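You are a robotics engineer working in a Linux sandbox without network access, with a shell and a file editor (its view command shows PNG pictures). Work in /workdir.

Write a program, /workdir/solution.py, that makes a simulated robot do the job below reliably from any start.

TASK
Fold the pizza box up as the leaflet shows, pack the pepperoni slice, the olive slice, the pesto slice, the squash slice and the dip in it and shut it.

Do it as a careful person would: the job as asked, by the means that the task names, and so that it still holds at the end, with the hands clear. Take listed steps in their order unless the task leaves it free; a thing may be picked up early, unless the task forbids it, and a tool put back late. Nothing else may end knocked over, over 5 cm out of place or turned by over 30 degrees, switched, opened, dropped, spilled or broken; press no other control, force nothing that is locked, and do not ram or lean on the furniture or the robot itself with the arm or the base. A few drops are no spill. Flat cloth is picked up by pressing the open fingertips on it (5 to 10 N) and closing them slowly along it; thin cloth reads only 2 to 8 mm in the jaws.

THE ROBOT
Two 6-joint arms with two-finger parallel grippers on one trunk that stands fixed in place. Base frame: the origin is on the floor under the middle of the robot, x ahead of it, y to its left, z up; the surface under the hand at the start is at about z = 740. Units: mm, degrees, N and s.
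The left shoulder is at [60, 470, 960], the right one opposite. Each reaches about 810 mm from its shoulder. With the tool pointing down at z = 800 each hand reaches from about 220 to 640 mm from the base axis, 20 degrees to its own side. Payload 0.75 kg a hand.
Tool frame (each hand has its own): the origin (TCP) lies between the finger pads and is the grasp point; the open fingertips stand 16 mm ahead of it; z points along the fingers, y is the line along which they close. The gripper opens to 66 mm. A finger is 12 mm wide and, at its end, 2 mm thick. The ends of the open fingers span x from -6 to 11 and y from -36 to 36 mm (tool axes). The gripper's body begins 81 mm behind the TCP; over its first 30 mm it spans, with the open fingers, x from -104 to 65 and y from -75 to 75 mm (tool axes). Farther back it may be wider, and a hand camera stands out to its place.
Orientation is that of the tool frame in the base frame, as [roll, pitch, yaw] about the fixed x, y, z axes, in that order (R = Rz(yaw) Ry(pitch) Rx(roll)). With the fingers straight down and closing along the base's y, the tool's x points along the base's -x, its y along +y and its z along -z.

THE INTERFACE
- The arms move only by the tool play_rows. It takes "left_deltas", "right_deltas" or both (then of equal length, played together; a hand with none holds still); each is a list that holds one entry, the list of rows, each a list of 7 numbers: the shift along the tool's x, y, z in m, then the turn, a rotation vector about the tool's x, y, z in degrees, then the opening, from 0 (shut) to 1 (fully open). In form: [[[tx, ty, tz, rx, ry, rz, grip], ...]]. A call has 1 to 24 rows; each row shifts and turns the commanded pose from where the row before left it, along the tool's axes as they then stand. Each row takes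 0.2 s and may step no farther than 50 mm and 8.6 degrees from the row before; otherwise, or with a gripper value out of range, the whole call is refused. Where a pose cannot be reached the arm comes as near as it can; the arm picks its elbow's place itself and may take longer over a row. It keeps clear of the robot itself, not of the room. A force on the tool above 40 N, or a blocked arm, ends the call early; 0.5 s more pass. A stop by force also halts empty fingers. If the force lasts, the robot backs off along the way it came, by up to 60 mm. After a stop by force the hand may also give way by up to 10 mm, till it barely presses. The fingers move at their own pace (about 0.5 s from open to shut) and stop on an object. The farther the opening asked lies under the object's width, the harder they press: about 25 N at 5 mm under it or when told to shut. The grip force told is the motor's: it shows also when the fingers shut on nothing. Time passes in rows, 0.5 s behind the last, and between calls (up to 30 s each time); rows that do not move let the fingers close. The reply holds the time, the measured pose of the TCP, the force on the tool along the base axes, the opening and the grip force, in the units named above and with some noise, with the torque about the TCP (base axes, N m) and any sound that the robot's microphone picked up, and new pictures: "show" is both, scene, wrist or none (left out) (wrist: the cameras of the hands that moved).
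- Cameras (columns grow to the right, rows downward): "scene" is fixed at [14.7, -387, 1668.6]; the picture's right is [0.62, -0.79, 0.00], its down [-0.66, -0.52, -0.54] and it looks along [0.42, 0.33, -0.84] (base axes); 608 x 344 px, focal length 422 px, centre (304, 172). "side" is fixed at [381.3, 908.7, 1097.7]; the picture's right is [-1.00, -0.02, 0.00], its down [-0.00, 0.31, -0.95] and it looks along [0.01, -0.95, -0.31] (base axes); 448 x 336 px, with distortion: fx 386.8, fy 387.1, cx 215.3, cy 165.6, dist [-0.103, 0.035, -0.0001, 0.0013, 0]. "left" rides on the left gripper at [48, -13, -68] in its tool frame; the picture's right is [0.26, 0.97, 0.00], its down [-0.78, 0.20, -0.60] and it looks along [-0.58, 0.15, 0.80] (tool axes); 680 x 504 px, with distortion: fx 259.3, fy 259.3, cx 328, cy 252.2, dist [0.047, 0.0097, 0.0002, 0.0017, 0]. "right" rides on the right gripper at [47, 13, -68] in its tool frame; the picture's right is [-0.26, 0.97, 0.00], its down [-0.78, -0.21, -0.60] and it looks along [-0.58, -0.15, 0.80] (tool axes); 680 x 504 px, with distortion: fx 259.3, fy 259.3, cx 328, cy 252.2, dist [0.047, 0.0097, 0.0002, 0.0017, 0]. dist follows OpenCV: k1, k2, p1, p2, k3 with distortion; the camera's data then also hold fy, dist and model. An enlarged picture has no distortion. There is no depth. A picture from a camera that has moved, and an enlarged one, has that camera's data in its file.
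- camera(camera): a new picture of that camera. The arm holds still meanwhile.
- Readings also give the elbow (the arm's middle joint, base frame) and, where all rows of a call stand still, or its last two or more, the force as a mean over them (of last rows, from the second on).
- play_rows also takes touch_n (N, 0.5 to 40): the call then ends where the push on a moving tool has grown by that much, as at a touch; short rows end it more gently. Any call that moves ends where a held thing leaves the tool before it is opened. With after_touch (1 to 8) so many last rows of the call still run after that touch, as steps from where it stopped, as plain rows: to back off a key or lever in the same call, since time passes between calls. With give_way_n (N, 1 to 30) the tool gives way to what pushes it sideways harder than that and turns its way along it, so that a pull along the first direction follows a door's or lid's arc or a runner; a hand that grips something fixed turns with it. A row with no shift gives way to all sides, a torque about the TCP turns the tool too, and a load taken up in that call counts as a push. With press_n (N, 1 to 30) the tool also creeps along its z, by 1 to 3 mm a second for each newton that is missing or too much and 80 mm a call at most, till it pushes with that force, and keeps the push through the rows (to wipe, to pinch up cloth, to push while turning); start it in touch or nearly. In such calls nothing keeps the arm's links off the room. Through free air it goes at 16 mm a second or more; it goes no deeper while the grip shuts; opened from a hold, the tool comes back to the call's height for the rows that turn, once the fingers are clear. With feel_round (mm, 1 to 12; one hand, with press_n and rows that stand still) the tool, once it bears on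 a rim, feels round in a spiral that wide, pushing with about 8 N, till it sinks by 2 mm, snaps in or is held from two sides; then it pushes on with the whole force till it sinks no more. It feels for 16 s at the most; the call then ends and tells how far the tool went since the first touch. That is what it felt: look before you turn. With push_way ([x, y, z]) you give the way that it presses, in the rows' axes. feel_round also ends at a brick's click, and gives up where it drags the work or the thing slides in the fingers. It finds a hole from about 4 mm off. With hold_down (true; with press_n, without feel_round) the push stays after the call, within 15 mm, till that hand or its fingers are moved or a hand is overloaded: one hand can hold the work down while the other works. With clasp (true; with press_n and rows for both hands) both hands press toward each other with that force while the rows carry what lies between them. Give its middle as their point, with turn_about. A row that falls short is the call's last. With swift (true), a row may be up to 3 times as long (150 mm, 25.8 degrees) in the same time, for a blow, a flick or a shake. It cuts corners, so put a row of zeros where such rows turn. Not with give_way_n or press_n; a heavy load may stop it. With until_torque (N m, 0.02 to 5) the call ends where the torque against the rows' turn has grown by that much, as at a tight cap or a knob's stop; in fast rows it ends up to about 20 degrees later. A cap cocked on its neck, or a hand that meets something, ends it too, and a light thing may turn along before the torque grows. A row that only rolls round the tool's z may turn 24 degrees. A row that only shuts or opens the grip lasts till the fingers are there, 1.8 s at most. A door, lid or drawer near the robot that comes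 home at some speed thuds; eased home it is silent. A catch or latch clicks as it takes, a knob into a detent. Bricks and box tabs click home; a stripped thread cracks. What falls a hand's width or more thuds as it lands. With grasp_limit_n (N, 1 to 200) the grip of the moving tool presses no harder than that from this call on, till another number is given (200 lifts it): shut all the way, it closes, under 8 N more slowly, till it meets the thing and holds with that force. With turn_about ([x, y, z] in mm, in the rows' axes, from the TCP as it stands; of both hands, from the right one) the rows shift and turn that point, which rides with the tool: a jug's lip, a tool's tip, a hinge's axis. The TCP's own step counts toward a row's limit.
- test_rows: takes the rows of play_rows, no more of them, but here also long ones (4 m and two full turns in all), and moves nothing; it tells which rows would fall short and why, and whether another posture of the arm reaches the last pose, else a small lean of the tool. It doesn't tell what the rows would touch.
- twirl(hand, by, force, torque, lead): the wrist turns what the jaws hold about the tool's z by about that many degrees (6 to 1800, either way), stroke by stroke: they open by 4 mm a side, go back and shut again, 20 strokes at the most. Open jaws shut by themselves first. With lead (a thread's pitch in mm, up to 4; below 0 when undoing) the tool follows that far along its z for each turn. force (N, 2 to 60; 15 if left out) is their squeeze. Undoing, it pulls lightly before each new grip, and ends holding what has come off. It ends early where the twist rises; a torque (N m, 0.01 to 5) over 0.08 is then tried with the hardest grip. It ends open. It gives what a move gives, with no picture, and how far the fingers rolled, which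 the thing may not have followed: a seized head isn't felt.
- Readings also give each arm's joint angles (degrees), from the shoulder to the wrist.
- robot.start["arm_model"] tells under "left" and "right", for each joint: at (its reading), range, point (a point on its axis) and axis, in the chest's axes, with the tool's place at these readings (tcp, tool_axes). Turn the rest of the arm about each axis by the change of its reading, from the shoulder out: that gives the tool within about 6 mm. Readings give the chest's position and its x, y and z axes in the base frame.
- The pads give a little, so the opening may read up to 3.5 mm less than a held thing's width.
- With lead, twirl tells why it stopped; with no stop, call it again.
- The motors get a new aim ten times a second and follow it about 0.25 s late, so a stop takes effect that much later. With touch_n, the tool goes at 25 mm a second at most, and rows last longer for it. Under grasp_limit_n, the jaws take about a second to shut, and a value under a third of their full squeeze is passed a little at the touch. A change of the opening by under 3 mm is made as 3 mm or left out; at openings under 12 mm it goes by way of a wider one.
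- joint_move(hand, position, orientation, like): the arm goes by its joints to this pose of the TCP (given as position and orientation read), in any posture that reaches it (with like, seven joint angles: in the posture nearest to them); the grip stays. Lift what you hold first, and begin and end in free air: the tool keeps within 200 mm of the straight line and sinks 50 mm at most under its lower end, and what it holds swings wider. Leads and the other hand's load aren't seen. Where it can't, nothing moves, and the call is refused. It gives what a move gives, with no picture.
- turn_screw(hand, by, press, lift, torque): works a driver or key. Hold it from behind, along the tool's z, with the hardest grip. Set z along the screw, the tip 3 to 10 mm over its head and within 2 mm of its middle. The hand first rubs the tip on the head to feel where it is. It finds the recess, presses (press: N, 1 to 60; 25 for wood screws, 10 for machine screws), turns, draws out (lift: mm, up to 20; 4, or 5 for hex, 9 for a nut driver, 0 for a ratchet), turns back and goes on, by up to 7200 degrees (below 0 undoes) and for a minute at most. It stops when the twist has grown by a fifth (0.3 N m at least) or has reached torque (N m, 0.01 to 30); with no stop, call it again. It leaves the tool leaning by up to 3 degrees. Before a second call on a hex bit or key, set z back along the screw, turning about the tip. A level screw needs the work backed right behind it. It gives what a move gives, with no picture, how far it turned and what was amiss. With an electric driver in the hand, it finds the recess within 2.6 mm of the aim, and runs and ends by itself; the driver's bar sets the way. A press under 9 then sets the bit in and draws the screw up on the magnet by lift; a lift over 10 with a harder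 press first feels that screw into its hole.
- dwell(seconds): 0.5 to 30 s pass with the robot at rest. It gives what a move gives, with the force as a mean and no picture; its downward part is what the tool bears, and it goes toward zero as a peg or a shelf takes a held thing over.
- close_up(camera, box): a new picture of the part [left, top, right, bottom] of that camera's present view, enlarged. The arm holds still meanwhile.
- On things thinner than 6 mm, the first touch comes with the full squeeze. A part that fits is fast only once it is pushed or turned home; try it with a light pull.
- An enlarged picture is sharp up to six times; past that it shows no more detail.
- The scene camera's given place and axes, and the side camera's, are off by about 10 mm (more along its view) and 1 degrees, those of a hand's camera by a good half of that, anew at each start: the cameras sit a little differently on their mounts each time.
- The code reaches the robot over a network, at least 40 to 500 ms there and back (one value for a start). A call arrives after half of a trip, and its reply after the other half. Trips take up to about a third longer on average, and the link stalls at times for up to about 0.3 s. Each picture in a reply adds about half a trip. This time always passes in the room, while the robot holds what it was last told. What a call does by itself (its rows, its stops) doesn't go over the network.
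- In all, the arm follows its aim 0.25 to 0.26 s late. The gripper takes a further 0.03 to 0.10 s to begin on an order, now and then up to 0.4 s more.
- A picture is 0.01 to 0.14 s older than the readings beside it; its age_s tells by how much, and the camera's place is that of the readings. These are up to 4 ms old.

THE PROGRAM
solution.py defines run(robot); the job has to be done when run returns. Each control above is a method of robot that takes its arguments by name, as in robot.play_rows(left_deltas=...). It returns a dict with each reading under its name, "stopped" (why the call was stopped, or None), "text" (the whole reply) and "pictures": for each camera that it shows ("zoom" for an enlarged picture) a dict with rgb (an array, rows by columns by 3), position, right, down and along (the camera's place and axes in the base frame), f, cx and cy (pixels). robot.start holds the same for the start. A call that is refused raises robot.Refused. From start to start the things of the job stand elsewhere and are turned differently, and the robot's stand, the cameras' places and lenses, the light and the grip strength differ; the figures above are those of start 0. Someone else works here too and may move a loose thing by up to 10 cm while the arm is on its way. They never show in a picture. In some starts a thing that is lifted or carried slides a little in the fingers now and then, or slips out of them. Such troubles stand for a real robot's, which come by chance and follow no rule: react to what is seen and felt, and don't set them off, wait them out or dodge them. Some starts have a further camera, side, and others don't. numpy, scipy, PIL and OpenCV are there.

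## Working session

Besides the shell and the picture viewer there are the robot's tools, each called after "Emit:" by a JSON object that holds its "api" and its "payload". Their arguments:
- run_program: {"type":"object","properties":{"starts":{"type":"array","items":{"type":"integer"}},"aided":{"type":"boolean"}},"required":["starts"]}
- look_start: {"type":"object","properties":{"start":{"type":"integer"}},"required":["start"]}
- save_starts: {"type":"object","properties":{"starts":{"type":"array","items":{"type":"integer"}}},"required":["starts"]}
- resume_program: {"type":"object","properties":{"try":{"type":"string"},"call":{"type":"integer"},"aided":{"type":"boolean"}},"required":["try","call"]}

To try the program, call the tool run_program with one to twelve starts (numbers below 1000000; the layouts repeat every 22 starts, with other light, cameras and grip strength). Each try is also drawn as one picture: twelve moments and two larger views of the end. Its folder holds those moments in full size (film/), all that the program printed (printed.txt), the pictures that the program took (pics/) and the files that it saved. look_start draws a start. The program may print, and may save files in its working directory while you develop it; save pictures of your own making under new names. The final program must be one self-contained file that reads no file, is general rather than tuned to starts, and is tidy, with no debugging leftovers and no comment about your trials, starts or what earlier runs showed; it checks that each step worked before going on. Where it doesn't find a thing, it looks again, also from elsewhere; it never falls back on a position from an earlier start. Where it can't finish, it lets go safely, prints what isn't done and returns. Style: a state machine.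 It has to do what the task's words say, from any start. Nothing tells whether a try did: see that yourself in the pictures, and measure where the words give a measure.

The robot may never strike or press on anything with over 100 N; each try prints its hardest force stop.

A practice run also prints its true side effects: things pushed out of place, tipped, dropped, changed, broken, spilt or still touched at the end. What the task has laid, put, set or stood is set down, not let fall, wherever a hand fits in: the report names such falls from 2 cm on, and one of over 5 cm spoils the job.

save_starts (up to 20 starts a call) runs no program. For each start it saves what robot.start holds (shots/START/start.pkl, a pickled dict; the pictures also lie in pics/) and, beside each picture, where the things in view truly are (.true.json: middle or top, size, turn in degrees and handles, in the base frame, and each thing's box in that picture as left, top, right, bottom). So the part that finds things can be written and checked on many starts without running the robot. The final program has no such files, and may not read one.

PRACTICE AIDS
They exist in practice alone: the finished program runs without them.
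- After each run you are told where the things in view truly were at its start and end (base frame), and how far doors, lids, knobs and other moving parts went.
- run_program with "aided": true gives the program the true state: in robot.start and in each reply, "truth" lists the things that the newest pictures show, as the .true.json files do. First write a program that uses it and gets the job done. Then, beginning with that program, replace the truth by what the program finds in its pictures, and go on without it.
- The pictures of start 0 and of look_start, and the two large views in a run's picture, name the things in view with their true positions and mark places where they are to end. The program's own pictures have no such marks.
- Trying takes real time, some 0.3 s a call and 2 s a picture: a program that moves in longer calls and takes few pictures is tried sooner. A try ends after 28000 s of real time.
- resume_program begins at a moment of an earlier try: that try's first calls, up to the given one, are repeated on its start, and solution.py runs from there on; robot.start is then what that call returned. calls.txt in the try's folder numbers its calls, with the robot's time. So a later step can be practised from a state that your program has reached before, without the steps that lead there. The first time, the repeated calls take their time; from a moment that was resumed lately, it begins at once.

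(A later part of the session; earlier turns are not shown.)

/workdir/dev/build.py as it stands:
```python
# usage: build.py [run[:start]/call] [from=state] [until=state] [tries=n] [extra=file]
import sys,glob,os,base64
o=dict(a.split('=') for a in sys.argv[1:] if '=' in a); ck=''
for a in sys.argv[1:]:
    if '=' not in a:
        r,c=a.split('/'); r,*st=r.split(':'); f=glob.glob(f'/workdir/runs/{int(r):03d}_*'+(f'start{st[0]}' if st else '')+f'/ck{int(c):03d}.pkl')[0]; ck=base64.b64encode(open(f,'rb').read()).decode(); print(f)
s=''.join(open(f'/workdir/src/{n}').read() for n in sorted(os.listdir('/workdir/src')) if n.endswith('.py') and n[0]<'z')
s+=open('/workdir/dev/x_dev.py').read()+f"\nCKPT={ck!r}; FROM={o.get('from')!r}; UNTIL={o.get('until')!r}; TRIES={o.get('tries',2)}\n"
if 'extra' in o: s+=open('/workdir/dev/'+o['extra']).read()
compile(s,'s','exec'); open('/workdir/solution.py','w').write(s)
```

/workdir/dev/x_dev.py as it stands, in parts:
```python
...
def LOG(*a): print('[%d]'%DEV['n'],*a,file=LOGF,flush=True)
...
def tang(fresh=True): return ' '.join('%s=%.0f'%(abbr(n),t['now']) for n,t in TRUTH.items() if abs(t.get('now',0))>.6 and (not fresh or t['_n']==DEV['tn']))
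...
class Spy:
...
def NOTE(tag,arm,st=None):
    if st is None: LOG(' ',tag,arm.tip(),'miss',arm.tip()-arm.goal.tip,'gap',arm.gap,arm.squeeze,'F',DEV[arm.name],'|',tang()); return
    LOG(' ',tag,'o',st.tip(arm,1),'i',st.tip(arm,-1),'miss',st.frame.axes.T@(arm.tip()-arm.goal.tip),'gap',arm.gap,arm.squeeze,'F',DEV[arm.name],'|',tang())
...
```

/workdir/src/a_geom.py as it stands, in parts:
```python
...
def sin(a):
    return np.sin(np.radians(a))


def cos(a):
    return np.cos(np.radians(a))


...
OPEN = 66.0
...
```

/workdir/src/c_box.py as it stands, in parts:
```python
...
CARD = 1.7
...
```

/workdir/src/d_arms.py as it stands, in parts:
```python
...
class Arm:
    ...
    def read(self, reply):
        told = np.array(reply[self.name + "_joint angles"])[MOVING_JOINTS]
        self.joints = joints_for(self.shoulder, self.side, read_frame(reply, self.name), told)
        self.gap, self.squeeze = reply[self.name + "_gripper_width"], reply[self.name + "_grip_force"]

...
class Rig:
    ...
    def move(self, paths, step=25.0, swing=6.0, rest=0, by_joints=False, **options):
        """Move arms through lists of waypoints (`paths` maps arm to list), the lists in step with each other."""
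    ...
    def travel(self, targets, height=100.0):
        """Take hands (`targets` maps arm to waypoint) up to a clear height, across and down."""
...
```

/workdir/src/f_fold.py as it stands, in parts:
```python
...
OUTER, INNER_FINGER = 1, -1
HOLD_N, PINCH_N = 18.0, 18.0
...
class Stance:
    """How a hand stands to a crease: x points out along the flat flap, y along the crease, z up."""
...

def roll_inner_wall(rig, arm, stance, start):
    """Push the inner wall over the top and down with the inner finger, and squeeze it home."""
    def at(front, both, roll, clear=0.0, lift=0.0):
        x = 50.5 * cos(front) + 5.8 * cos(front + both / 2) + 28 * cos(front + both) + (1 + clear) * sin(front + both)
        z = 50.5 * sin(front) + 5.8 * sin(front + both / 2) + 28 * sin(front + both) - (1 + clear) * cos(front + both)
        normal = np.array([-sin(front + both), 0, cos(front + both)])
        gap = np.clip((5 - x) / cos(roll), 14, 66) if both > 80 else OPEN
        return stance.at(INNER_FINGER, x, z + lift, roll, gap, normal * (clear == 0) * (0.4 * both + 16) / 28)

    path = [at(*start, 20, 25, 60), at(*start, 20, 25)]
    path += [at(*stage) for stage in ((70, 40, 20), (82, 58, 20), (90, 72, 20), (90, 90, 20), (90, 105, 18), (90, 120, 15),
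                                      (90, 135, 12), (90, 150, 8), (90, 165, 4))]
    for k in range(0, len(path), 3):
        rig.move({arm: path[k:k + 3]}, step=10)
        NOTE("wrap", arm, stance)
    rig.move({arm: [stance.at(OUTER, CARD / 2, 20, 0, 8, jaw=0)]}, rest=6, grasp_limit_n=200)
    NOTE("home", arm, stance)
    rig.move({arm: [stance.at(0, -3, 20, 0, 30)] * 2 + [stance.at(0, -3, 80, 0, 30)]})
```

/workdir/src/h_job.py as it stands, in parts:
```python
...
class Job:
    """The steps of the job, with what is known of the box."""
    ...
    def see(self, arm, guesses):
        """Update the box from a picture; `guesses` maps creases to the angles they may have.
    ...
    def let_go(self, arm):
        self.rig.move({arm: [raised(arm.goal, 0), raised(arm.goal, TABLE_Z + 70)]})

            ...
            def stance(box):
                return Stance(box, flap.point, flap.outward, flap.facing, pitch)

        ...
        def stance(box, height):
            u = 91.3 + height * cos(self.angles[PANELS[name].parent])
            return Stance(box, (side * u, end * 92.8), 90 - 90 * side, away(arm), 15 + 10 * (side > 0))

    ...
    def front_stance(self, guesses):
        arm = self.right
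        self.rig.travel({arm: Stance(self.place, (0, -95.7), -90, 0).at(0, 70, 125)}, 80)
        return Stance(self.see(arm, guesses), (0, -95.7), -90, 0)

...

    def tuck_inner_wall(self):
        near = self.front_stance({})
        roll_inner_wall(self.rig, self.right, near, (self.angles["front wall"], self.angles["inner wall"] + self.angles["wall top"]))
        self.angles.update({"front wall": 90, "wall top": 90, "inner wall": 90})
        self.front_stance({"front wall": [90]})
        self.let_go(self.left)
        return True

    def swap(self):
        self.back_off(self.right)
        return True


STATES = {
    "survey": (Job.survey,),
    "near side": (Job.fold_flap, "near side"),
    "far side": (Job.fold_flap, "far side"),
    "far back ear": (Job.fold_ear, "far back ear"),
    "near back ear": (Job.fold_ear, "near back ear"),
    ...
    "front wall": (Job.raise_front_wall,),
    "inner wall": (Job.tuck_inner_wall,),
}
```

```bash
cd /workdir; grep -E "over|see|STATE|END" runs/022_start8/log.txt | cut -c1-200 | head -50; echo; head -48 runs/023_start8/log.txt | grep -v see | sed 's/ o \[.*gap/ gap/' | cut -c1-130
```

```text
[88] STATE near side t=198
[91]  see l 149 156 [383.7  62.6] 1.8 fs=82 | T ([387.0, 59.0], 2.0, 0) fbe=-4 fs=82 ffe=-4
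[97]  see l 147 154 [425.8  67.8] 1.4 fs=82 | T ([429.0, 64.0], 1.0, 0) fbe=-4 fs=82 ffe=-4
[100]  see l 108 119 [425.4  67.1] 1.3 fs=82 ns=-0 | T ([429.0, 64.0], 1.0, 0) ffe=-4
[108]  see l 108 118 [427.7  66.3] 1.2 fs=82 ns=0 | T ([431.0, 63.0], 1.0, 0) ffe=-4
[115]  see l 108 118 [430.   65.2] 1.2 fs=82 ns=0 | T ([434.0, 62.0], 1.0, 0) ffe=-4
[121]  see l 108 119 [431.9  64.8] 1.3 fs=82 ns=0 | T ([435.0, 62.0], 1.0, 0) ffe=-4
[127] END near side False fbe=-4 fs=82 ffe=-4 ([438.0, 60.0], 1.0, 0)
[127] STATE near side t=279
[130]  see l 147 155 [434.8  64.4] 1.5 fs=82 ns=0 | T ([438.0, 60.0], 1.0, 0) fbe=-4 fs=82
[136]  see l 144 149 [421.5  68.7] 1.3 fs=82 ns=0 | T ([425.0, 65.0], 1.0, 0) fbe=-4 fs=82 ffe=-4
[139]  see l 118 120 [421.3  67.7] 1.2 fs=82 ns=1 | T ([425.0, 65.0], 1.0, 0) ffe=-4
[148]  see l 107 117 [424.   66.9] 1.6 fs=82 ns=14 | T ([428.0, 64.0], 2.0, 0) ffe=-4 ns=13
[153]  see l 93 116 [424.3  66.5] 1.7 fs=82 ns=13 | T ([428.0, 64.0], 2.0, 0) fs=82 ffe=-4 ns=13
[155]   over 141 o [-26.9   0.6  22.6] i [-90.7  -0.4  39.4] miss [-0.8  0.1  0.2] gap 66.0 0.1 F [-8.  5.  8.] | fs=82 ffe=-4 ns=134
[158]  see l 94 114 [429.1  65.7] 0.1 fs=82 ns=68 | T ([432.0, 63.0], 0.0, 0) fs=82 ffe=-4 ns=69
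[161]   over 145 o [-27.6  -2.2  20.3] i [-91.5  -2.4  37. ] miss [-1.6 -2.3 -2.1] gap 66.0 0.1 F [-5.  4.  6.] | fs=82 ffe=-4 nfe=-20 ns=145 nbe=-20
[164]  see l 161 241 [429.2  68.5] -0.2 fs=82 ns=82 | T ([433.0, 62.0], 0.0, 0) fs=82 ffe=-4 nfe=-8 ns=86 nbe=-8
[167]   over 146 o [-30.3  -2.7  21.3] i [-94.1  -3.1  38.1] miss [-4.2 -2.9 -1.1] gap 66.0 0.0 F [-6.  3.  6.] | fs=82 ffe=-4 nfe=-20 ns=144 nbe=-20
[170]  see l 160 245 [429.4  67.8] -0.2 fs=82 ns=83 | T ([433.0, 62.0], 0.0, 0) fs=82 ffe=-4 nfe=-8 ns=86 nbe=-8
[172] END near side True fbe=-4 fs=82 ffe=-4 nfe=-8 ns=86 nbe=-8 ([433.0, 63.0], 0.0, 0)
[172] STATE place the blank t=420
[175]  see l 132 139 [431.   66.4] 0.0 fs=82 ns=86 | T ([433.0, 63.0], 0.0, 0) fbe=-4 ffe=-4 nfe=-8 ns=86 nbe=-8
[181]  see l 133 139 [400.  69.] -0.1 fs=82 ns=86 | T ([403.0, 65.0], 0.0, 0) fbe=-4 fs=82 ffe=-4 ns=86 nbe=-8
[181] END place the blank True fbe=-4 fs=82 ffe=-4 nfe=-8 ns=86 nbe=-8 ([403.0, 65.0], 0.0, 0)
[181] STATE far back ear t=438
[183]  see l 125 144 [401.   69.2] -0.0 fs=82 ns=86 fbe=-4 | T ([403.0, 65.0], 0.0, 0) fbe=-4 fs=82 ffe=-4 nfe=-8
[190]  see l 105 121 [398.3  68. ] 1.0 fs=81 ns=86 fbe=4 | T ([401.0, 65.0], 1.0, 0) fbe=3 fs=82 fw=1 ffe=-4 nfe=-8 ns=86
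[190] END far back ear False fbe=3 fs=82 fw=1 ffe=-4 nfe=-8 ns=86 nbe=-8 ([401.0, 65.0], 1.0, 0)
[190] STATE far back ear t=457
[192]  see l 105 121 [398.2  67.7] 1.0 fs=81 ns=86 fbe=4 | T ([401.0, 65.0], 1.0, 0) fbe=3 fs=82 fw=1 ffe=-4 nfe=-8 ns=86
[197]  see l 116 134 [398.9  69.4] 1.0 fs=78 ns=86 fbe=88 | T ([401.0, 65.0], 1.0, 0) fbe=88 fs=78 fw=1 ffe=-4 nfe=-8 ns=86
[197] END far back ear True fbe=88 fs=78 fw=1 ffe=-4 nfe=-8 ns=86 nbe=-8 ([401.0, 65.0], 1.0, 0)
[197] STATE near back ear t=472
[199]  see l 118 131 [398.5  70.2] 0.9 fs=77 ns=86 fbe=87 nbe=-7 | T ([401.0, 65.0], 1.0, 0) fs=78 fw=1 ffe=-4 nfe=-8 ns=86 nbe=-8
[204]  see l 107 121 [406.  67.] -1.0 fs=77 ns=87 fbe=87 nbe=2 | T ([409.0, 62.0], -1.0, 0) fs=78 fw=1 ffe=-4 nfe=-8 ns=86 nbe=1
[204] END near back ear False fbe=88 fs=78 fw=1 ffe=-4 nfe=-8 ns=86 nbe=1 ([409.0, 62.0], -1.0, 0)
[204] STATE near back ear t=487
[206]  see l 112 123 [406.   66.2] -1.0 fs=77 ns=87 fbe=86 nbe=2 | T ([409.0, 63.0], -1.0, 0) fs=78 fw=1 ffe=-4 nfe=-8 ns=86 nbe=1
[211]  see l 106 124 [414.7  62.2] -3.2 fs=77 ns=87 fbe=86 nbe=2 | T ([419.0, 58.0], -3.0, 0) fs=78 fw=1 ffe=-4 nfe=-8 ns=86 nbe=2
[211] END near back ear False fbe=88 fs=78 fw=1 ffe=-4 nfe=-8 ns=86 nbe=2 ([419.0, 58.0], -3.0, 0)

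[181] STATE far back ear t=438
[184]   hold [400.2  23.1 743.4] miss [ 0.2 -0.9 -0.8] gap 66.0 0.0 F [-3. -1. 17.] | ffe=-4 fbe=-4 ns=86 fs=82 nfe=-8
[187]   ear1 gap 66.0 0.0 F [-8.  3.  4.] | ffe=-4 fbe=-4 ns=86 fs=82 nfe=-8
[188]   ear1 gap 66.0 0.1 F [14. -5. -6.] | ffe=-4 fbe=26 ns=86 fs=82 nfe=-8
[189]   ear1 gap 66.0 0.1 F [13. -4. -8.] | ffe=-4 fbe=60 ns=86 fs=82 nfe=-8
[190]   ear1 gap 66.0 0.2 F [ 2. -1. -5.] | ffe=-4 nbe=-8 fbe=92 ns=86 fs=82 nfe=-8
[191]   ear1 gap 66.0 0.0 F [-11.   6.   4.] | ffe=-4 nbe=-8 fbe=122 ns=86 fs=81 nfe=-8
[195]   ear2 gap 33.2 0.1 F [ 2. -1.  5.] | ffe=-4 fbe=62 ns=86 fs=80 nfe=-8
[196]   ear2 gap 46.2 0.0 F [-10.   5.   4.] | ffe=-4 fbe=92 ns=86 fs=80 nfe=-8
[197]   ear2 gap 46.4 0.3 F [-10.   6.   3.] | ffe=-4 fbe=120 ns=86 fs=80 nfe=-8
[198]   ear2 gap 34.7 0.4 F [-14.   6.   3.] | ffe=-4 fbe=147 ns=86 fs=75 nfe=-8
[199]   ear gap 13.4 1.3 F [-4.  3.  4.] | ffe=-4 fbe=166 ns=86 fs=85 nfe=-8
[202] END far back ear True ffe=-4 nbe=-8 fbe=88 ns=86 fs=81 nfe=-8 ([403.0, 65.0], 0.0, 0)
[202] STATE near back ear t=474
[205]   ear1 gap 65.5 0.2 F [ 3. -1.  5.] | ffe=-4 nbe=-8 ns=86 fs=81 nfe=-8
[206]   ear1 gap 65.6 0.2 F [-8.  5.  3.] | ffe=-4 nbe=22 ns=86 fs=81 nfe=-8
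[207]   ear1 gap 65.6 0.1 F [-8.  6.  3.] | ffe=-4 nbe=56 fbe=88 ns=86 fs=81 nfe=-8
[208]   ear1 gap 65.5 0.1 F [-7.  7.  3.] | ffe=-4 nbe=88 fbe=88 ns=86 fs=81 nfe=-8
[209]   ear1 gap 65.5 0.0 F [-7.  7.  4.] | ffe=-4 nbe=142 fbe=88 ns=82 fs=81 nfe=-8
[213]   ear2 gap 38.4 0.1 F [ 2. -2.  5.] | ffe=-4 nbe=72 ns=76 fs=81 nfe=-8
[214]   ear2 gap 47.3 0.0 F [-6.  7.  2.] | ffe=-4 nbe=97 ns=76 fs=81 nfe=-8
[215]   ear2 gap 43.4 0.0 F [-7.  8.  2.] | ffe=-4 nbe=131 ns=76 fs=81 nfe=-8
[216]   ear2 gap 31.5 0.5 F [-6.  8.  2.] | ffe=-4 nbe=159 ns=74 fs=81 nfe=-8
[217]   ear gap 16.0 0.2 F [-1.  3.  4.] | ffe=-4 nbe=167 ns=81 fs=81 nfe=-8
[220] END near back ear True ffe=-4 nbe=92 fbe=88 ns=81 fs=81 nfe=-8 ([403.0, 65.0], 0.0, 0)
[220] STATE swap t=504
[222] END swap True ffe=-4 nbe=92 fbe=88 ns=81 fs=81 nfe=-8 ([403.0, 65.0], 0.0, 0)
[222] STATE far front ear t=509
[225]   hold [398.7 115.3 742.9] miss [-1.4  1.1 -0.5] gap 65.6 0.1 F [-5.  4. 24.] | ffe=-4 nbe=86 fbe=87 ns=81 fs=81
[228]   ear1 gap 66.0 0.0 F [ 0. -2.  4.] | ffe=-4 nbe=86 fbe=87 ns=81 fs=81
[229]   ear1 gap 66.0 0.0 F [17. 12. -7.] | ffe=25 nbe=86 fbe=87 ns=81 fs=81
[230]   ear1 gap 66.0 0.0 F [14. 11. -8.] | ffe=60 nbe=86 fbe=87 ns=81 fs=81
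[231]   ear1 gap 66.0 0.0 F [-11. -12.   3.] | ffe=92 nbe=86 fbe=87 ns=81 fs=81
[232]   ear1 gap 66.0 0.0 F [-13. -13.   3.] | ffe=120 nbe=86 fbe=86 ns=81 fs=80
[236]   ear2 gap 30.6 0.1 F [3. 1. 4.] | ffe=61 nbe=86 fbe=85 ns=81 fs=75
[237]   ear2 gap 46.4 0.0 F [-12. -11.   3.] | ffe=90 nbe=86 fbe=85 ns=81 fs=75
[238]   ear2 gap 46.6 0.2 F [-15. -13.   3.] | ffe=122 nbe=86 fbe=85 ns=81 fs=75
[239]   ear2 gap 30.3 0.0 F [-17. -14.   3.] | ffe=157 nbe=86 fbe=84 ns=81 fs=74
[240]   ear gap 15.5 0.6 F [-17. -16.   3.] | ffe=167 nbe=86 fbe=84 ns=81 fs=78
```

```bash
cd /workdir
python3 - <<'E'
s=open('src/f_fold.py').read()
a=s.index("def roll_inner_wall")
s=s[:a]+'''def brace_wall(rig, arm, stance, force):
    """Press one fingertip on the floor and draw a side wall upright with the other."""
    roll, load = -6.5, (0, 0, -force)
    rig.travel({arm: stance.at(INNER_FINGER, -49, 62, roll)}, 85)
    rig.move({arm: [stance.at(INNER_FINGER, -51, 25, roll), stance.at(INNER_FINGER, -56, 5, roll),
                    stance.at(INNER_FINGER, -56, CARD / 2, roll), stance.at(INNER_FINGER, -56, CARD / 2, roll, load=load)]}, step=15)
    rig.move({arm: [stance.at(INNER_FINGER, -56, CARD / 2, roll, 57, load, jaw=48)]}, rest=4, grasp_limit_n=5)
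    NOTE("brace", arm, stance)


def unbrace_wall(rig, arm, stance):
    rig.move({arm: [stance.at(INNER_FINGER, -56, CARD / 2, -6.5, 57), stance.at(INNER_FINGER, -56, 4, -6.5),
                    stance.at(INNER_FINGER, -50, 20, -3), stance.at(INNER_FINGER, -48, 70, 0)]})


def crease_moment(fold):
    """What a crease as long as the box takes at this angle when it is first folded, in N mm."""
    return np.interp(fold, [0, 15, 40, 90], [0, 150, 150, 90])


def roll_inner_wall(rig, arm, stance, start):
    """Push the inner wall over the top and down with the inner finger, and squeeze it home."""
    radius = 30.0

    def at(front, top, inner, roll, clear=0.0, lift=0.0):
        angles = np.cumsum([front, top, inner])
        normal = np.array([-sin(angles[2]), 0, cos(angles[2])])
        x, _, z = [50.5, 5.8, radius] @ np.stack([cos(angles), 0 * angles, sin(angles)], 1) - (1 + clear) * normal
        x += 2 * np.clip((200 - angles[2]) / 40, 0, 1)
        gap = np.clip((8 - x) / cos(roll), 14, OPEN) if top > 80 else OPEN
        moment = crease_moment(inner if top > 80 else top)
        return stance.at(INNER_FINGER, x, z + lift, roll, gap, normal * (clear == 0) * moment / radius)

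    stages = ((70, 8, 10, 20), (90, 8, 10, 20), (92, 20, 18, 20), (92, 40, 20, 20), (92, 60, 17, 20), (92, 80, 15, 20), (91, 100, 15, 18),
              (90, 100, 30, 15), (90, 98, 45, 12), (90, 95, 60, 8), (90, 92, 75, 4))
    path = [at(*start, 20, 15, 60), at(*start, 20, 15)] + [at(*stage) for stage in stages]
    for k in range(len(path)):
        rig.move({arm: path[k:k + 1]}, step=10)
        NOTE("wrap", arm, stance)
    rig.move({arm: [stance.at(OUTER, CARD / 2, 20, 0, 8, jaw=0)]}, rest=6, grasp_limit_n=200)
    NOTE("home", arm, stance)
    rig.move({arm: [stance.at(0, -3, 20, 0, 30)] * 2 + [stance.at(0, -3, 80, 0, 30)]})


'''
open('src/f_fold.py','w').write(s)
s=open('src/h_job.py').read()
a=s.index("    def tuck_inner_wall"); b=s.index("    def swap")
s=s[:a]+'''    def tuck_inner_wall(self):
        rig = self.rig
        self.let_go(self.left)
        for side in (1, -1):
            wall = Stance(self.place, (side * 91.3, 40), 90 - 90 * side, 90, 15)
            rig.travel({self.left: wall.at(0, -25, 95)}, 80)
            wall = Stance(self.see(self.left, {}), (side * 91.3, 40), 90 - 90 * side, 90, 15)
            brace_wall(rig, self.left, wall, 8 if side > 0 else HOLD_N)
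            if side > 0:
                unbrace_wall(rig, self.left, wall)
        near = Stance(self.front_stance({}).frame, (0, -25), 0, 90)
        roll_inner_wall(rig, self.right, near, [self.angles[name] for name in ("front wall", "wall top", "inner wall")])
        self.angles.update({"front wall": 90, "wall top": 90, "inner wall": 90})
        self.front_stance({"front wall": [90]})
        unbrace_wall(rig, self.left, wall)
        return True

'''+s[b:]
open('src/h_job.py','w').write(s)
E
cd dev; python3 build.py 24/281 tries=1
```

```text
/workdir/runs/024_start8/ck281.pkl
```

Emit:
{"api": "resume_program", "payload": {"try": "024_start8", "call": 281, "aided": true}}

```text
start 8: the program ran to its end; ended at 669 s after 31 calls; force stops 0; side effects: pizza is still touched; pizza left side is still touched; picture: runs/025_start8/film.png
truly, at the start (base frame, mm): pizza box middle [355.0, 49.0, 741.0], turned 3.0 degrees; pepperoni slice middle [326.0, -290.0, 759.0], turned -89.0 degrees; pizza box inside top [355.0, 50.0, 742.0], turned 3.0 degrees; olive slice middle [332.0, -380.0, 759.0], turned -88.0 degrees; pesto slice middle [434.0, -284.0, 759.0], turned -84.0 degrees; squash slice middle [440.0, -374.0, 759.0], turned -88.0 degrees; dip middle [539.0, -323.0, 760.0], turned -87.0 degrees; pizza box left front ear middle [245.0, -78.0, 741.0], turned to -0.0 degrees (shut 90.0, open 0.0); pizza box front wall middle [361.0, -72.0, 741.0], turned to -0.0 degrees (shut 90.0, open 0.0); pizza box left side middle [239.0, 44.0, 741.0], turned to 0.0 degrees (shut 90.0, open 0.0); pizza box wall top middle [362.0, -100.0, 741.0], turned to -0.0 degrees (shut 90.0, open 0.0); pizza box inner wall middle [363.0, -128.0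, 741.0], turned to -0.0 degrees (shut 90.0, open 0.0); pizza box right front ear middle [477.0, -68.0, 741.0], turned to -0.0 degrees (shut 90.0, open 0.0); pizza box right side middle [472.0, 54.0, 741.0], turned to 0.0 degrees (shut 90.0, open 0.0); pizza box left back ear middle [234.0, 164.0, 741.0], turned to 0.0 degrees (shut 90.0, open 0.0); pizza box back wall middle [350.0, 170.0, 741.0], turned to -0.0 degrees (shut 90.0, open 0.0)
truly, at the end (base frame, mm): pizza box middle [393.0, 64.0, 741.0], turned -1.0 degrees; pepperoni slice middle [326.0, -290.0, 759.0], turned -89.0 degrees; pizza box inside top [393.0, 65.0, 742.0], turned -1.0 degrees; olive slice middle [332.0, -380.0, 759.0], turned -88.0 degrees; pesto slice middle [434.0, -284.0, 759.0], turned -84.0 degrees; squash slice middle [440.0, -374.0, 759.0], turned -88.0 degrees; dip middle [539.0, -323.0, 760.0], turned -87.0 degrees; pizza box left back ear middle [333.0, 161.0, 766.0], turned to 84.5 degrees (shut 90.0, open 0.0); pizza box left side middle [303.0, 66.0, 767.0], turned to 91.7 degrees (shut 90.0, open 0.0); pizza box back wall middle [396.0, 185.0, 741.0], turned to 0.0 degrees (shut 90.0, open 0.0); pizza box inner wall middle [390.0, -41.0, 798.0], turned to 58.5 degrees (shut 90.0, open 0.0); pizza box wall top middle [390.0, -63.0, 784.0], turned to 43.7 degrees (shut 90.0, open 0.0); pizza box front wall middle [390.0, -48.0, 761.0], turned to 51.2 degrees (shut 90.0, open 0.0); pizza box right back ear middle [463.0, 158.0, 770.0], turned to 84.1 degrees (shut 90.0, open 0.0); pizza box left front ear middle [329.0, -27.0, 766.0], turned to 89.6 degrees (shut 90.0, open 0.0); pizza box right front ear middle [456.0, -31.0, 770.0], turned to 88.8 degrees (shut 90.0,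 open 0.0)
truly, parts that move: pizza box left front ear turns from 90 (shut) to 0 (open) degrees: -0 at the start, -0 to 101.5 on the way, 89.6 at the end; pizza box front wall turns from 90 (shut) to 0 (open) degrees: -0 at the start, -0.1 to 90.7 on the way, 51.2 at the end; pizza box left side turns from 90 (shut) to 0 (open) degrees: 0 at the start, 0 to 91.7 on the way, 91.7 at the end; pizza box wall top turns from 90 (shut) to 0 (open) degrees: -0 at the start, -0 to 78.5 on the way, 43.7 at the end; pizza box inner wall turns from 90 (shut) to 0 (open) degrees: -0 at the start, -0 to 108.7 on the way, 58.5 at the end; pizza box right front ear turns from 90 (shut) to 0 (open) degrees: -0 at the start, -0 to 96.5 on the way, 88.8 at the end; pizza box right side turns from 90 (shut) to 0 (open) degrees: 0 at the start, 0 to 91.3 on the way, 82.5 at the end; pizza box left back ear turns from 90 (shut) to 0 (open) degrees: 0 at the start, 0 to 84.5 on the way, 84.5 at the end
EXC inner wall Trouble('the box is not where it was')
calls 312 nbe=84 iw=58 fbe=84 wt=44 ns=92 fs=82 fw=51 ffe=89 nfe=90
```

```bash
cd /workdir; cat runs/025_start8/log.txt | cut -c1-240
```

```text
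[281] STATE inner wall t=617
[284]  see l 155 158 [401.5  68.7] -0.4 fs=77 ns=80 fbe=87 ffe=90 nbe=91 nfe=91 iw=10 wt=5 fw=44 | T ([404.0, 65.0], 0.0, 0) nbe=84 iw=9 fbe=84 wt=6 fs=78 fw=44 ffe=90 nfe=91
[287]   brace o [-4.   2.4  6.3] i [-53.    2.1   1.1] miss [-0.8  2.3 -0.4] gap 49.3 0.2 F [ 0.  1. -1.] | nbe=84 iw=9 fbe=84 wt=6 fs=91 fw=43 ffe=90 nfe=91
[290]  see l 124 144 [390.4  70.6] -1.0 fs=77 ns=80 fbe=87 ffe=90 nbe=90 nfe=91 iw=10 wt=5 fw=44 | T ([393.0, 66.0], -1.0, 0) nbe=84 iw=9 fbe=84 wt=6 ns=80 fw=43 ffe=90 nfe=91
[293]   brace o [ 1.2 -0.4  6.7] i [-54.7  -0.2   0.1] miss [ 0.9 -0.3 -0.7] gap 56.3 5.8 F [-5.  4. 21.] | nbe=84 iw=9 fbe=84 wt=6 ns=92 fw=43 ffe=90 nfe=91
[295]  see r 47 48 [390.7  67.7] -0.8 fs=77 ns=80 fbe=87 ffe=90 nbe=90 nfe=91 iw=10 wt=5 fw=43 | T ([393.0, 66.0], -1.0, 0) nbe=84 iw=9 fbe=84 wt=6 ns=92 fw=43 ffe=90 nfe=91
[296]   wrap o [134.6   1.3  92.5] i [ 72.4   1.4 114.7] miss [ 0.1  1.4 -0.6] gap 66.0 0.1 F [ 9.  8. -3.] | nbe=84 iw=9 fbe=84 wt=6 ns=92 fs=82 fw=43 nfe=91
[297]   wrap o [135.3   0.8  33.4] i [73.3  1.2 56. ] miss [0.9 1.  0.4] gap 66.0 0.1 F [2. 2. 5.] | nbe=84 iw=9 fbe=84 wt=6 ns=92 fw=43 ffe=90 nfe=91
[298]   wrap o [79.  -4.2 60.9] i [17.  -4.5 83.7] miss [-5.5 -4.4  0.5] gap 66.0 0.1 F [ -9. -10.   0.] | nbe=84 iw=10 fbe=84 wt=8 ns=92 fw=74 ffe=90 nfe=91
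[299]   wrap o [51.4 -4.3 61.6] i [-10.4  -4.6  84.1] miss [-3.4 -4.5 -0.9] gap 65.8 0.0 F [ -8. -12.   2.] | nbe=84 iw=12 fbe=84 wt=10 ns=92 fw=90 ffe=91 nfe=91
[300]   wrap o [40.3 -4.4 55.4] i [-21.3  -4.5  77.8] miss [-1.1 -4.4 -1.6] gap 65.6 0.0 F [ -7. -13.   5.] | nbe=84 iw=21 fbe=84 wt=21 ns=92 fw=91 ffe=92 nfe=91
[301]   wrap o [31.9 -4.5 45.4] i [-30.2  -4.5  67.8] miss [-0.5 -4.5 -1.9] gap 66.0 0.0 F [-7. -8.  6.] | nbe=84 iw=23 fbe=84 wt=42 ns=92 fw=91 ffe=95 nfe=91
[302]   wrap o [27.9 -4.8 35.2] i [-34.2  -4.7  57.7] miss [ 0.4 -4.7 -2.2] gap 66.0 0.1 F [-6. -9.  7.] | nbe=84 iw=24 fbe=84 wt=58 ns=92 fw=90 ffe=96 nfe=91
[303]   wrap o [27.3 -3.9 24.1] i [-34.8  -4.1  46.4] miss [ 2.  -4.  -2.1] gap 66.0 0.1 F [-7. -8.  8.] | nbe=84 iw=36 fbe=84 wt=66 ns=92 fw=90 ffe=96 nfe=91
[304]   wrap o [16.8 -2.1 18.4] i [-31.3  -1.3  33. ] miss [ 5.7 -1.7 -4.6] gap 50.3 1.0 F [-3. -3.  6.] | nbe=84 iw=55 fbe=84 wt=73 ns=92 fw=88 ffe=91 nfe=91
[305]   wrap o [15.5 -2.1 16.2] i [-23.8  -1.5  26.1] miss [ 6.5 -1.8 -4.8] gap 40.5 1.6 F [-8. -8.  6.] | nbe=84 iw=69 fbe=84 wt=77 ns=92 fw=88 ffe=89 nfe=91
[306]   wrap o [15.3 -1.6 16. ] i [-18.3  -1.3  22.6] miss [ 6.8 -1.4 -3.6] gap 34.3 2.2 F [-8. -6.  5.] | nbe=84 iw=79 fbe=84 wt=78 ns=92 fw=88 ffe=89 nfe=91
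[307]   wrap o [14.2 -1.6 16.8] i [-13.9  -1.3  20.4] miss [ 5.8 -1.4 -2.7] gap 28.4 1.6 F [-10.  -9.   5.] | nbe=84 iw=88 fbe=84 wt=78 ns=92 fw=89 ffe=90 nfe=90
[308]   wrap o [11.5 -1.3 18.4] i [-11.5  -1.   20. ] miss [ 2.7 -1.1 -1.3] gap 23.1 3.1 F [-8. -7.  2.] | nbe=84 iw=91 fbe=84 wt=78 ns=92 fw=89 ffe=90 nfe=90
[309]   home o [ 3.  -2.1 20.3] i [-3.8 -2.  20.3] miss [ 2.7 -2.1  0.3] gap 6.8 30.3 F [-11. -18.   6.] | nbe=84 iw=109 fbe=84 wt=72 ns=92 fw=90 ffe=90 nfe=90
[312]  see r 0 34 [390.7  67.7] -0.8 fs=77 ns=80 fbe=87 ffe=90 nbe=90 nfe=91 iw=90 wt=90 fw=90 | T ([393.0, 64.0], -1.0, 0) nbe=84 iw=58 fbe=84 wt=44 ns=92 fw=51 ffe=89 nfe=90
[312] [('run', 1145), ('tuck_inner_wall', 1071), ('front_stance', 1039), ('see', 913)] Trouble('the box is not where it was')
[312] lag [[-0.02, -1.03, -0.15, 0.28, -0.29, -0.0], [0.09, 0.72, 0.32, 0.14, 0.19, 0.13]] [[-0.12, -1.04, -0.12, 0.11, -0.21, -0.02], [0.07, 0.66, 0.39, 0.11, 0.13, 0.17]]
```

```bash
cd /workdir; cat > dev/x_raw.py <<'E'
def run(robot):
    spy=Spy(robot)
    r=spy.camera(camera='right'); cv2.imwrite('a.jpg',r['pictures']['right']['rgb'][...,::-1])
    for k in range(7):
        r=spy.play_rows(right_deltas=[[[0,0,0.003,0,0,0,0],[0,0,0,0,0,0,0]]])
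        LOG(r['right_position'],r['right_gripper_width'],r['right_ft_force'],tang())
    r=spy.play_rows(right_deltas=[[[0,0,-0.015,0,0,0,0],[0,0,0,0,0,0,.4],[0,0,0,0,0,0,.4],[0,0,-0.04,0,0,0,.4],[0,0,-0.04,0,0,0,1]]],show='wrist')
    cv2.imwrite('b.jpg',r['pictures']['right']['rgb'][...,::-1]); LOG(tang())
E
cd dev; python3 build.py extra=x_raw.py
```

```text
(no output)
```

Emit:
{"api": "resume_program", "payload": {"try": "025_start8", "call": 309, "aided": true}}

```text
start 8: the program ran to its end; ended at 676 s after 9 calls; force stops 1, the hardest at 40 N; side effects: pizza left side is still touched; picture: runs/026_start8/film.png
truly, at the start (base frame, mm): pizza box middle [355.0, 49.0, 741.0], turned 3.0 degrees; pepperoni slice middle [326.0, -290.0, 759.0], turned -89.0 degrees; pizza box inside top [355.0, 50.0, 742.0], turned 3.0 degrees; olive slice middle [332.0, -380.0, 759.0], turned -88.0 degrees; pesto slice middle [434.0, -284.0, 759.0], turned -84.0 degrees; squash slice middle [440.0, -374.0, 759.0], turned -88.0 degrees; dip middle [539.0, -323.0, 760.0], turned -87.0 degrees; pizza box left front ear middle [245.0, -78.0, 741.0], turned to -0.0 degrees (shut 90.0, open 0.0); pizza box front wall middle [361.0, -72.0, 741.0], turned to -0.0 degrees (shut 90.0, open 0.0); pizza box left side middle [239.0, 44.0, 741.0], turned to 0.0 degrees (shut 90.0, open 0.0); pizza box wall top middle [362.0, -100.0, 741.0], turned to -0.0 degrees (shut 90.0, open 0.0); pizza box inner wall middle [363.0, -128.0, 741.0], turned to -0.0 degrees (shut 90.0, open 0.0); pizza box right front ear middle [477.0, -68.0, 741.0], turned to -0.0 degrees (shut 90.0, open 0.0); pizza box right side middle [472.0, 54.0, 741.0], turned to 0.0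 degrees (shut 90.0, open 0.0); pizza box left back ear middle [234.0, 164.0, 741.0], turned to 0.0 degrees (shut 90.0, open 0.0); pizza box back wall middle [350.0, 170.0, 741.0], turned to -0.0 degrees (shut 90.0, open 0.0)
truly, at the end (base frame, mm): pizza box middle [399.0, 64.0, 741.0], turned -1.0 degrees; pepperoni slice middle [326.0, -290.0, 759.0], turned -89.0 degrees; pizza box inside top [399.0, 65.0, 743.0], turned -1.0 degrees; olive slice middle [332.0, -380.0, 759.0], turned -88.0 degrees; pesto slice middle [434.0, -284.0, 759.0], turned -84.0 degrees; squash slice middle [440.0, -374.0, 759.0], turned -88.0 degrees; dip middle [539.0, -323.0, 760.0], turned -87.0 degrees; pizza box left back ear middle [337.0, 160.0, 766.0], turned to 84.5 degrees (shut 90.0, open 0.0); pizza box left side middle [307.0, 66.0, 767.0], turned to 89.9 degrees (shut 90.0, open 0.0); pizza box inner wall middle [396.0, -39.0, 795.0], turned to 64.5 degrees (shut 90.0, open 0.0); pizza box wall top middle [396.0, -63.0, 784.0], turned to 43.7 degrees (shut 90.0, open 0.0); pizza box left front ear middle [335.0, -28.0, 766.0], turned to 89.6 degrees (shut 90.0, open 0.0); pizza box front wall middle [396.0, -48.0, 761.0], turned to 51.4 degrees (shut 90.0, open 0.0); pizza box back wall middle [401.0, 185.0, 741.0], turned to -0.0 degrees (shut 90.0, open 0.0); pizza box right front ear middle [462.0, -31.0, 770.0], turned to 87.9 degrees (shut 90.0, open 0.0); pizza box right back ear middle [468.0, 158.0, 770.0], turned to 84.1 degrees (shut 90.0, open 0.0)
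truly, parts that move: pizza box left front ear turns from 90 (shut) to 0 (open) degrees: -0 at the start, -0 to 91.4 on the way, 89.6 at the end; pizza box front wall turns from 90 (shut) to 0 (open) degrees: -0 at the start, -0 to 90.6 on the way, 51.4 at the end; pizza box left side turns from 90 (shut) to 0 (open) degrees: 0 at the start, 0 to 91.7 on the way, 89.9 at the end; pizza box wall top turns from 90 (shut) to 0 (open) degrees: -0 at the start, -0 to 78.5 on the way, 43.7 at the end; pizza box inner wall turns from 90 (shut) to 0 (open) degrees: -0 at the start, -0 to 109.2 on the way, 64.5 at the end; pizza box right front ear turns from 90 (shut) to 0 (open) degrees: -0 at the start, -0 to 96.5 on the way, 87.9 at the end; pizza box right side turns from 90 (shut) to 0 (open) degrees: 0 at the start, 0 to 91.3 on the way, 82.5 at the end; pizza box left back ear turns from 90 (shut) to 0 (open) degrees: 0 at the start, 0 to 84.5 on the way, 84.5 at the end
```

```bash
cd /workdir; cat runs/026_start8/log.txt | cut -c1-240; python3 -c "
import cv2,numpy as np
cv2.imwrite('/tmp/m.png',np.hstack([cv2.imread('runs/026_start8/%s.jpg'%n) for n in 'ab']))"
```

```text
[2] [366.4, -24.5, 777.8] 6.8 [-12.4, -18.5, 9.3] iw=109 fw=90 wt=72 nfe=90 nbe=84 ns=92 ffe=90 fbe=84
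[3] [366.5, -24.4, 777.7] 6.8 [-12.5, -20.1, 12.9] iw=109 fw=90 wt=71 nfe=90 nbe=84 ns=92 ffe=90 fbe=84
[4] [366.4, -23.9, 777.7] 6.8 [-14.3, -22.4, 18.0] iw=109 fw=90 wt=71 nfe=90 nbe=84 ns=92 ffe=90 fbe=84
[5] [366.9, -23.4, 777.6] 6.8 [-15.8, -23.7, 23.9] iw=109 fw=90 wt=71 nfe=90 nbe=84 ns=92 ffe=90 fbe=84
[6] [367.4, -23.1, 777.7] 6.8 [-14.5, -23.1, 26.0] iw=109 fw=90 wt=71 nfe=90 nbe=84 ns=92 ffe=90 fbe=84
[7]   TEXT ['stops so far: 1, the hardest at 40 N', 'stopped in row 2 (right hand): the force on the tool passed its limit at 40 N (the readings are from after the stop); the commanded pose is now the measured one']
[7] [367.6, -23.1, 778.0] 6.8 [-1.1, -1.0, 2.3] iw=109 fw=90 wt=71 nfe=90 nbe=84 ns=92 ffe=90 fbe=84
[8]   TEXT ['stops so far: 1, the hardest at 40 N']
[8] [367.7, -23.2, 778.0] 6.8 [-2.7, -5.0, 2.9] iw=109 fw=90 wt=71 nfe=90 nbe=84 ns=92 ffe=90 fbe=84
[9]   TEXT ['stops so far: 1, the hardest at 40 N']
[9] iw=64 fw=51 wt=44 nfe=90 nbe=84 ns=90 ffe=88 fbe=84
```

View /tmp/m.png

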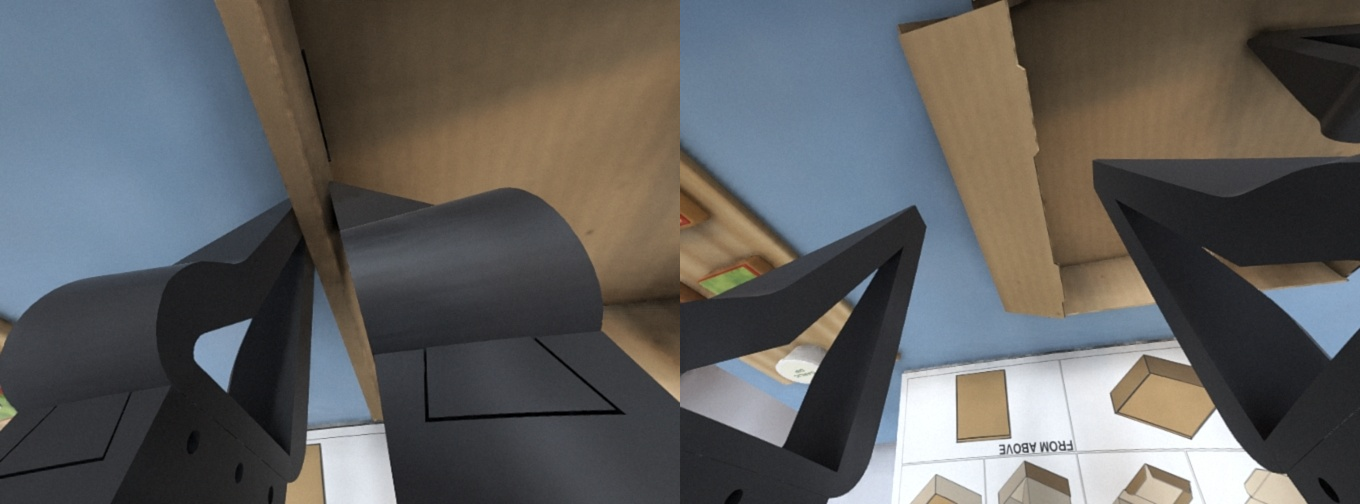

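```bash
cd /workdir; python3 - <<'E'
s=open('src/f_fold.py').read()
a=s.index("def roll_inner_wall")
s=s[:a]+'''def roll_inner_wall(rig, arm, stance, start):
    """Push the inner wall over the top and down with the inner finger, and squeeze it home."""
    def at(front, top, inner, radius, roll, clear=0.0, lift=0.0):
        angles = np.cumsum([front, top, inner])
        normal = np.array([-sin(angles[2]), 0, cos(angles[2])])
        x, _, z = [50.5, 5.8, radius] @ np.stack([cos(angles), 0 * angles, sin(angles)], 1) - (1 + clear) * normal
        x += 2 * np.clip((200 - angles[2]) / 40, 0, 1)
        gap = np.clip((8 - x) / cos(roll), 14, OPEN) if inner > 25 else OPEN
        moment = crease_moment(inner) if inner > 25 else crease_moment(top) * radius / (radius + 5)
        return stance.at(INNER_FINGER, x, z + lift, roll, gap, normal * (clear == 0) * moment / radius)

    stages = ((70, 8, 10, 30, 20), (90, 8, 10, 30, 20), (92, 20, 18, 28, 20), (92, 40, 20, 22, 20), (92, 60, 18, 16, 20),
              (92, 80, 18, 12, 20), (91, 100, 20, 12, 18),
              (90, 100, 30, 18, 15), (90, 98, 45, 24, 12), (90, 95, 60, 28, 8), (90, 92, 75, 32, 4))
    path = [at(*start, 30, 20, 15, 60), at(*start, 30, 20, 15)] + [at(*stage) for stage in stages]
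    for k in range(len(path)):
        rig.move({arm: path[k:k + 1]}, step=10)
        NOTE("wrap", arm, stance)
    rig.move({arm: [stance.at(OUTER, CARD / 2, 16, 0, 8, jaw=0)]}, rest=6, grasp_limit_n=15)
    NOTE("home", arm, stance)
    rig.move({arm: [stance.at(0, -3, 16, 0, 30)] * 2 + [stance.at(0, -3, 80, 0, 30)]})


'''
open('src/f_fold.py','w').write(s)
s=open('src/h_job.py').read()
a=s.index("    def tuck_inner_wall"); b=s.index("    def swap")
s=s[:a]+'''    def brace(self):
        rig = self.rig
        self.let_go(self.left)
        rig.travel({self.left: Stance(self.place, (-91.3, 40), 180, 90, 15).at(0, -25, 95)}, 80)
        brace_wall(rig, self.left, Stance(self.see(self.left, {}), (-91.3, 40), 180, 90, 15), HOLD_N)
        return True

    def tuck_inner_wall(self):
        rig = self.rig
        near = Stance(self.front_stance({}).frame, (0, -25), 0, 90)
        roll_inner_wall(rig, self.right, near, [self.angles[name] for name in ("front wall", "wall top", "inner wall")])
        self.front_stance({"front wall": [90, 50], "wall top": [90, 50], "inner wall": [90, 50]})
        return self.angles["front wall"] > 80

'''+s[b:]
s=s.replace('''    "inner wall": (Job''','''    "brace": (Job.brace,),
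    "inner wall": (Job''')
open('src/h_job.py','w').write(s)
E
cd dev; python3 build.py 24/281 tries=1 from=brace
```

```text
/workdir/runs/024_start8/ck281.pkl
```

Emit:
{"api": "resume_program", "payload": {"try": "024_start8", "call": 281, "aided": true}}

```text
start 8: the program ran to its end; ended at 658 s after 25 calls; force stops 0; side effects: pizza is still touched; pizza left side is still touched; picture: runs/027_start8/film.png
truly, at the start (base frame, mm): pizza box middle [355.0, 49.0, 741.0], turned 3.0 degrees; pepperoni slice middle [326.0, -290.0, 759.0], turned -89.0 degrees; pizza box inside top [355.0, 50.0, 742.0], turned 3.0 degrees; olive slice middle [332.0, -380.0, 759.0], turned -88.0 degrees; pesto slice middle [434.0, -284.0, 759.0], turned -84.0 degrees; squash slice middle [440.0, -374.0, 759.0], turned -88.0 degrees; dip middle [539.0, -323.0, 760.0], turned -87.0 degrees; pizza box left front ear middle [245.0, -78.0, 741.0], turned to -0.0 degrees (shut 90.0, open 0.0); pizza box front wall middle [361.0, -72.0, 741.0], turned to -0.0 degrees (shut 90.0, open 0.0); pizza box left side middle [239.0, 44.0, 741.0], turned to 0.0 degrees (shut 90.0, open 0.0); pizza box wall top middle [362.0, -100.0, 741.0], turned to -0.0 degrees (shut 90.0, open 0.0); pizza box inner wall middle [363.0, -128.0, 741.0], turned to -0.0 degrees (shut 90.0, open 0.0); pizza box right front ear middle [477.0, -68.0, 741.0], turned to -0.0 degrees (shut 90.0, open 0.0); pizza box right side middle [472.0, 54.0, 741.0], turned to 0.0 degrees (shut 90.0, open 0.0); pizza box left back ear middle [234.0, 164.0, 741.0], turned to 0.0 degrees (shut 90.0, open 0.0); pizza box back wall middle [350.0, 170.0, 741.0], turned to -0.0 degrees (shut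 90.0, open 0.0)
truly, at the end (base frame, mm): pizza box middle [405.0, 65.0, 741.0], turned 0.0 degrees; pepperoni slice middle [326.0, -290.0, 759.0], turned -89.0 degrees; pizza box inside top [405.0, 66.0, 742.0], turned 0.0 degrees; olive slice middle [332.0, -380.0, 759.0], turned -88.0 degrees; pesto slice middle [434.0, -284.0, 759.0], turned -84.0 degrees; squash slice middle [440.0, -374.0, 759.0], turned -88.0 degrees; dip middle [539.0, -323.0, 760.0], turned -87.0 degrees; pizza box left back ear middle [342.0, 161.0, 766.0], turned to 84.5 degrees (shut 90.0, open 0.0); pizza box left side middle [314.0, 65.0, 767.0], turned to 91.7 degrees (shut 90.0, open 0.0); pizza box back wall middle [406.0, 186.0, 741.0], turned to 0.0 degrees (shut 90.0, open 0.0); pizza box inner wall middle [404.0, -40.0, 798.0], turned to 55.2 degrees (shut 90.0, open 0.0); pizza box wall top middle [404.0, -62.0, 784.0], turned to 44.5 degrees (shut 90.0, open 0.0); pizza box front wall middle [404.0, -47.0, 761.0], turned to 51.2 degrees (shut 90.0, open 0.0); pizza box right back ear middle [473.0, 160.0, 770.0], turned to 84.1 degrees (shut 90.0, open 0.0); pizza box left front ear middle [343.0, -27.0, 766.0], turned to 91.4 degrees (shut 90.0, open 0.0); pizza box right front ear middle [469.0, -29.0, 770.0], turned to 89.0 degrees (shut 90.0, open 0.0)
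truly, parts that move: pizza box left front ear turns from 90 (shut) to 0 (open) degrees: -0 at the start, -0 to 91.4 on the way, 91.4 at the end; pizza box front wall turns from 90 (shut) to 0 (open) degrees: -0 at the start, -0 to 90.6 on the way, 51.2 at the end; pizza box left side turns from 90 (shut) to 0 (open) degrees: 0 at the start, 0 to 91.7 on the way, 91.7 at the end; pizza box wall top turns from 90 (shut) to 0 (open) degrees: -0 at the start, -0 to 84.4 on the way, 44.5 at the end; pizza box inner wall turns from 90 (shut) to 0 (open) degrees: -0 at the start, -0 to 103.4 on the way, 55.2 at the end; pizza box right front ear turns from 90 (shut) to 0 (open) degrees: -0 at the start, -0 to 99 on the way, 89 at the end; pizza box right side turns from 90 (shut) to 0 (open) degrees: 0 at the start, 0 to 77.6 on the way, 77.6 at the end; pizza box left back ear turns from 90 (shut) to 0 (open) degrees: 0 at the start, 0 to 84.5 on the way, 84.5 at the end
FAILED inner wall
calls 306 nbe=84 iw=55 fbe=84 wt=44 ns=92 fs=78 fw=51 ffe=89 nfe=91
```

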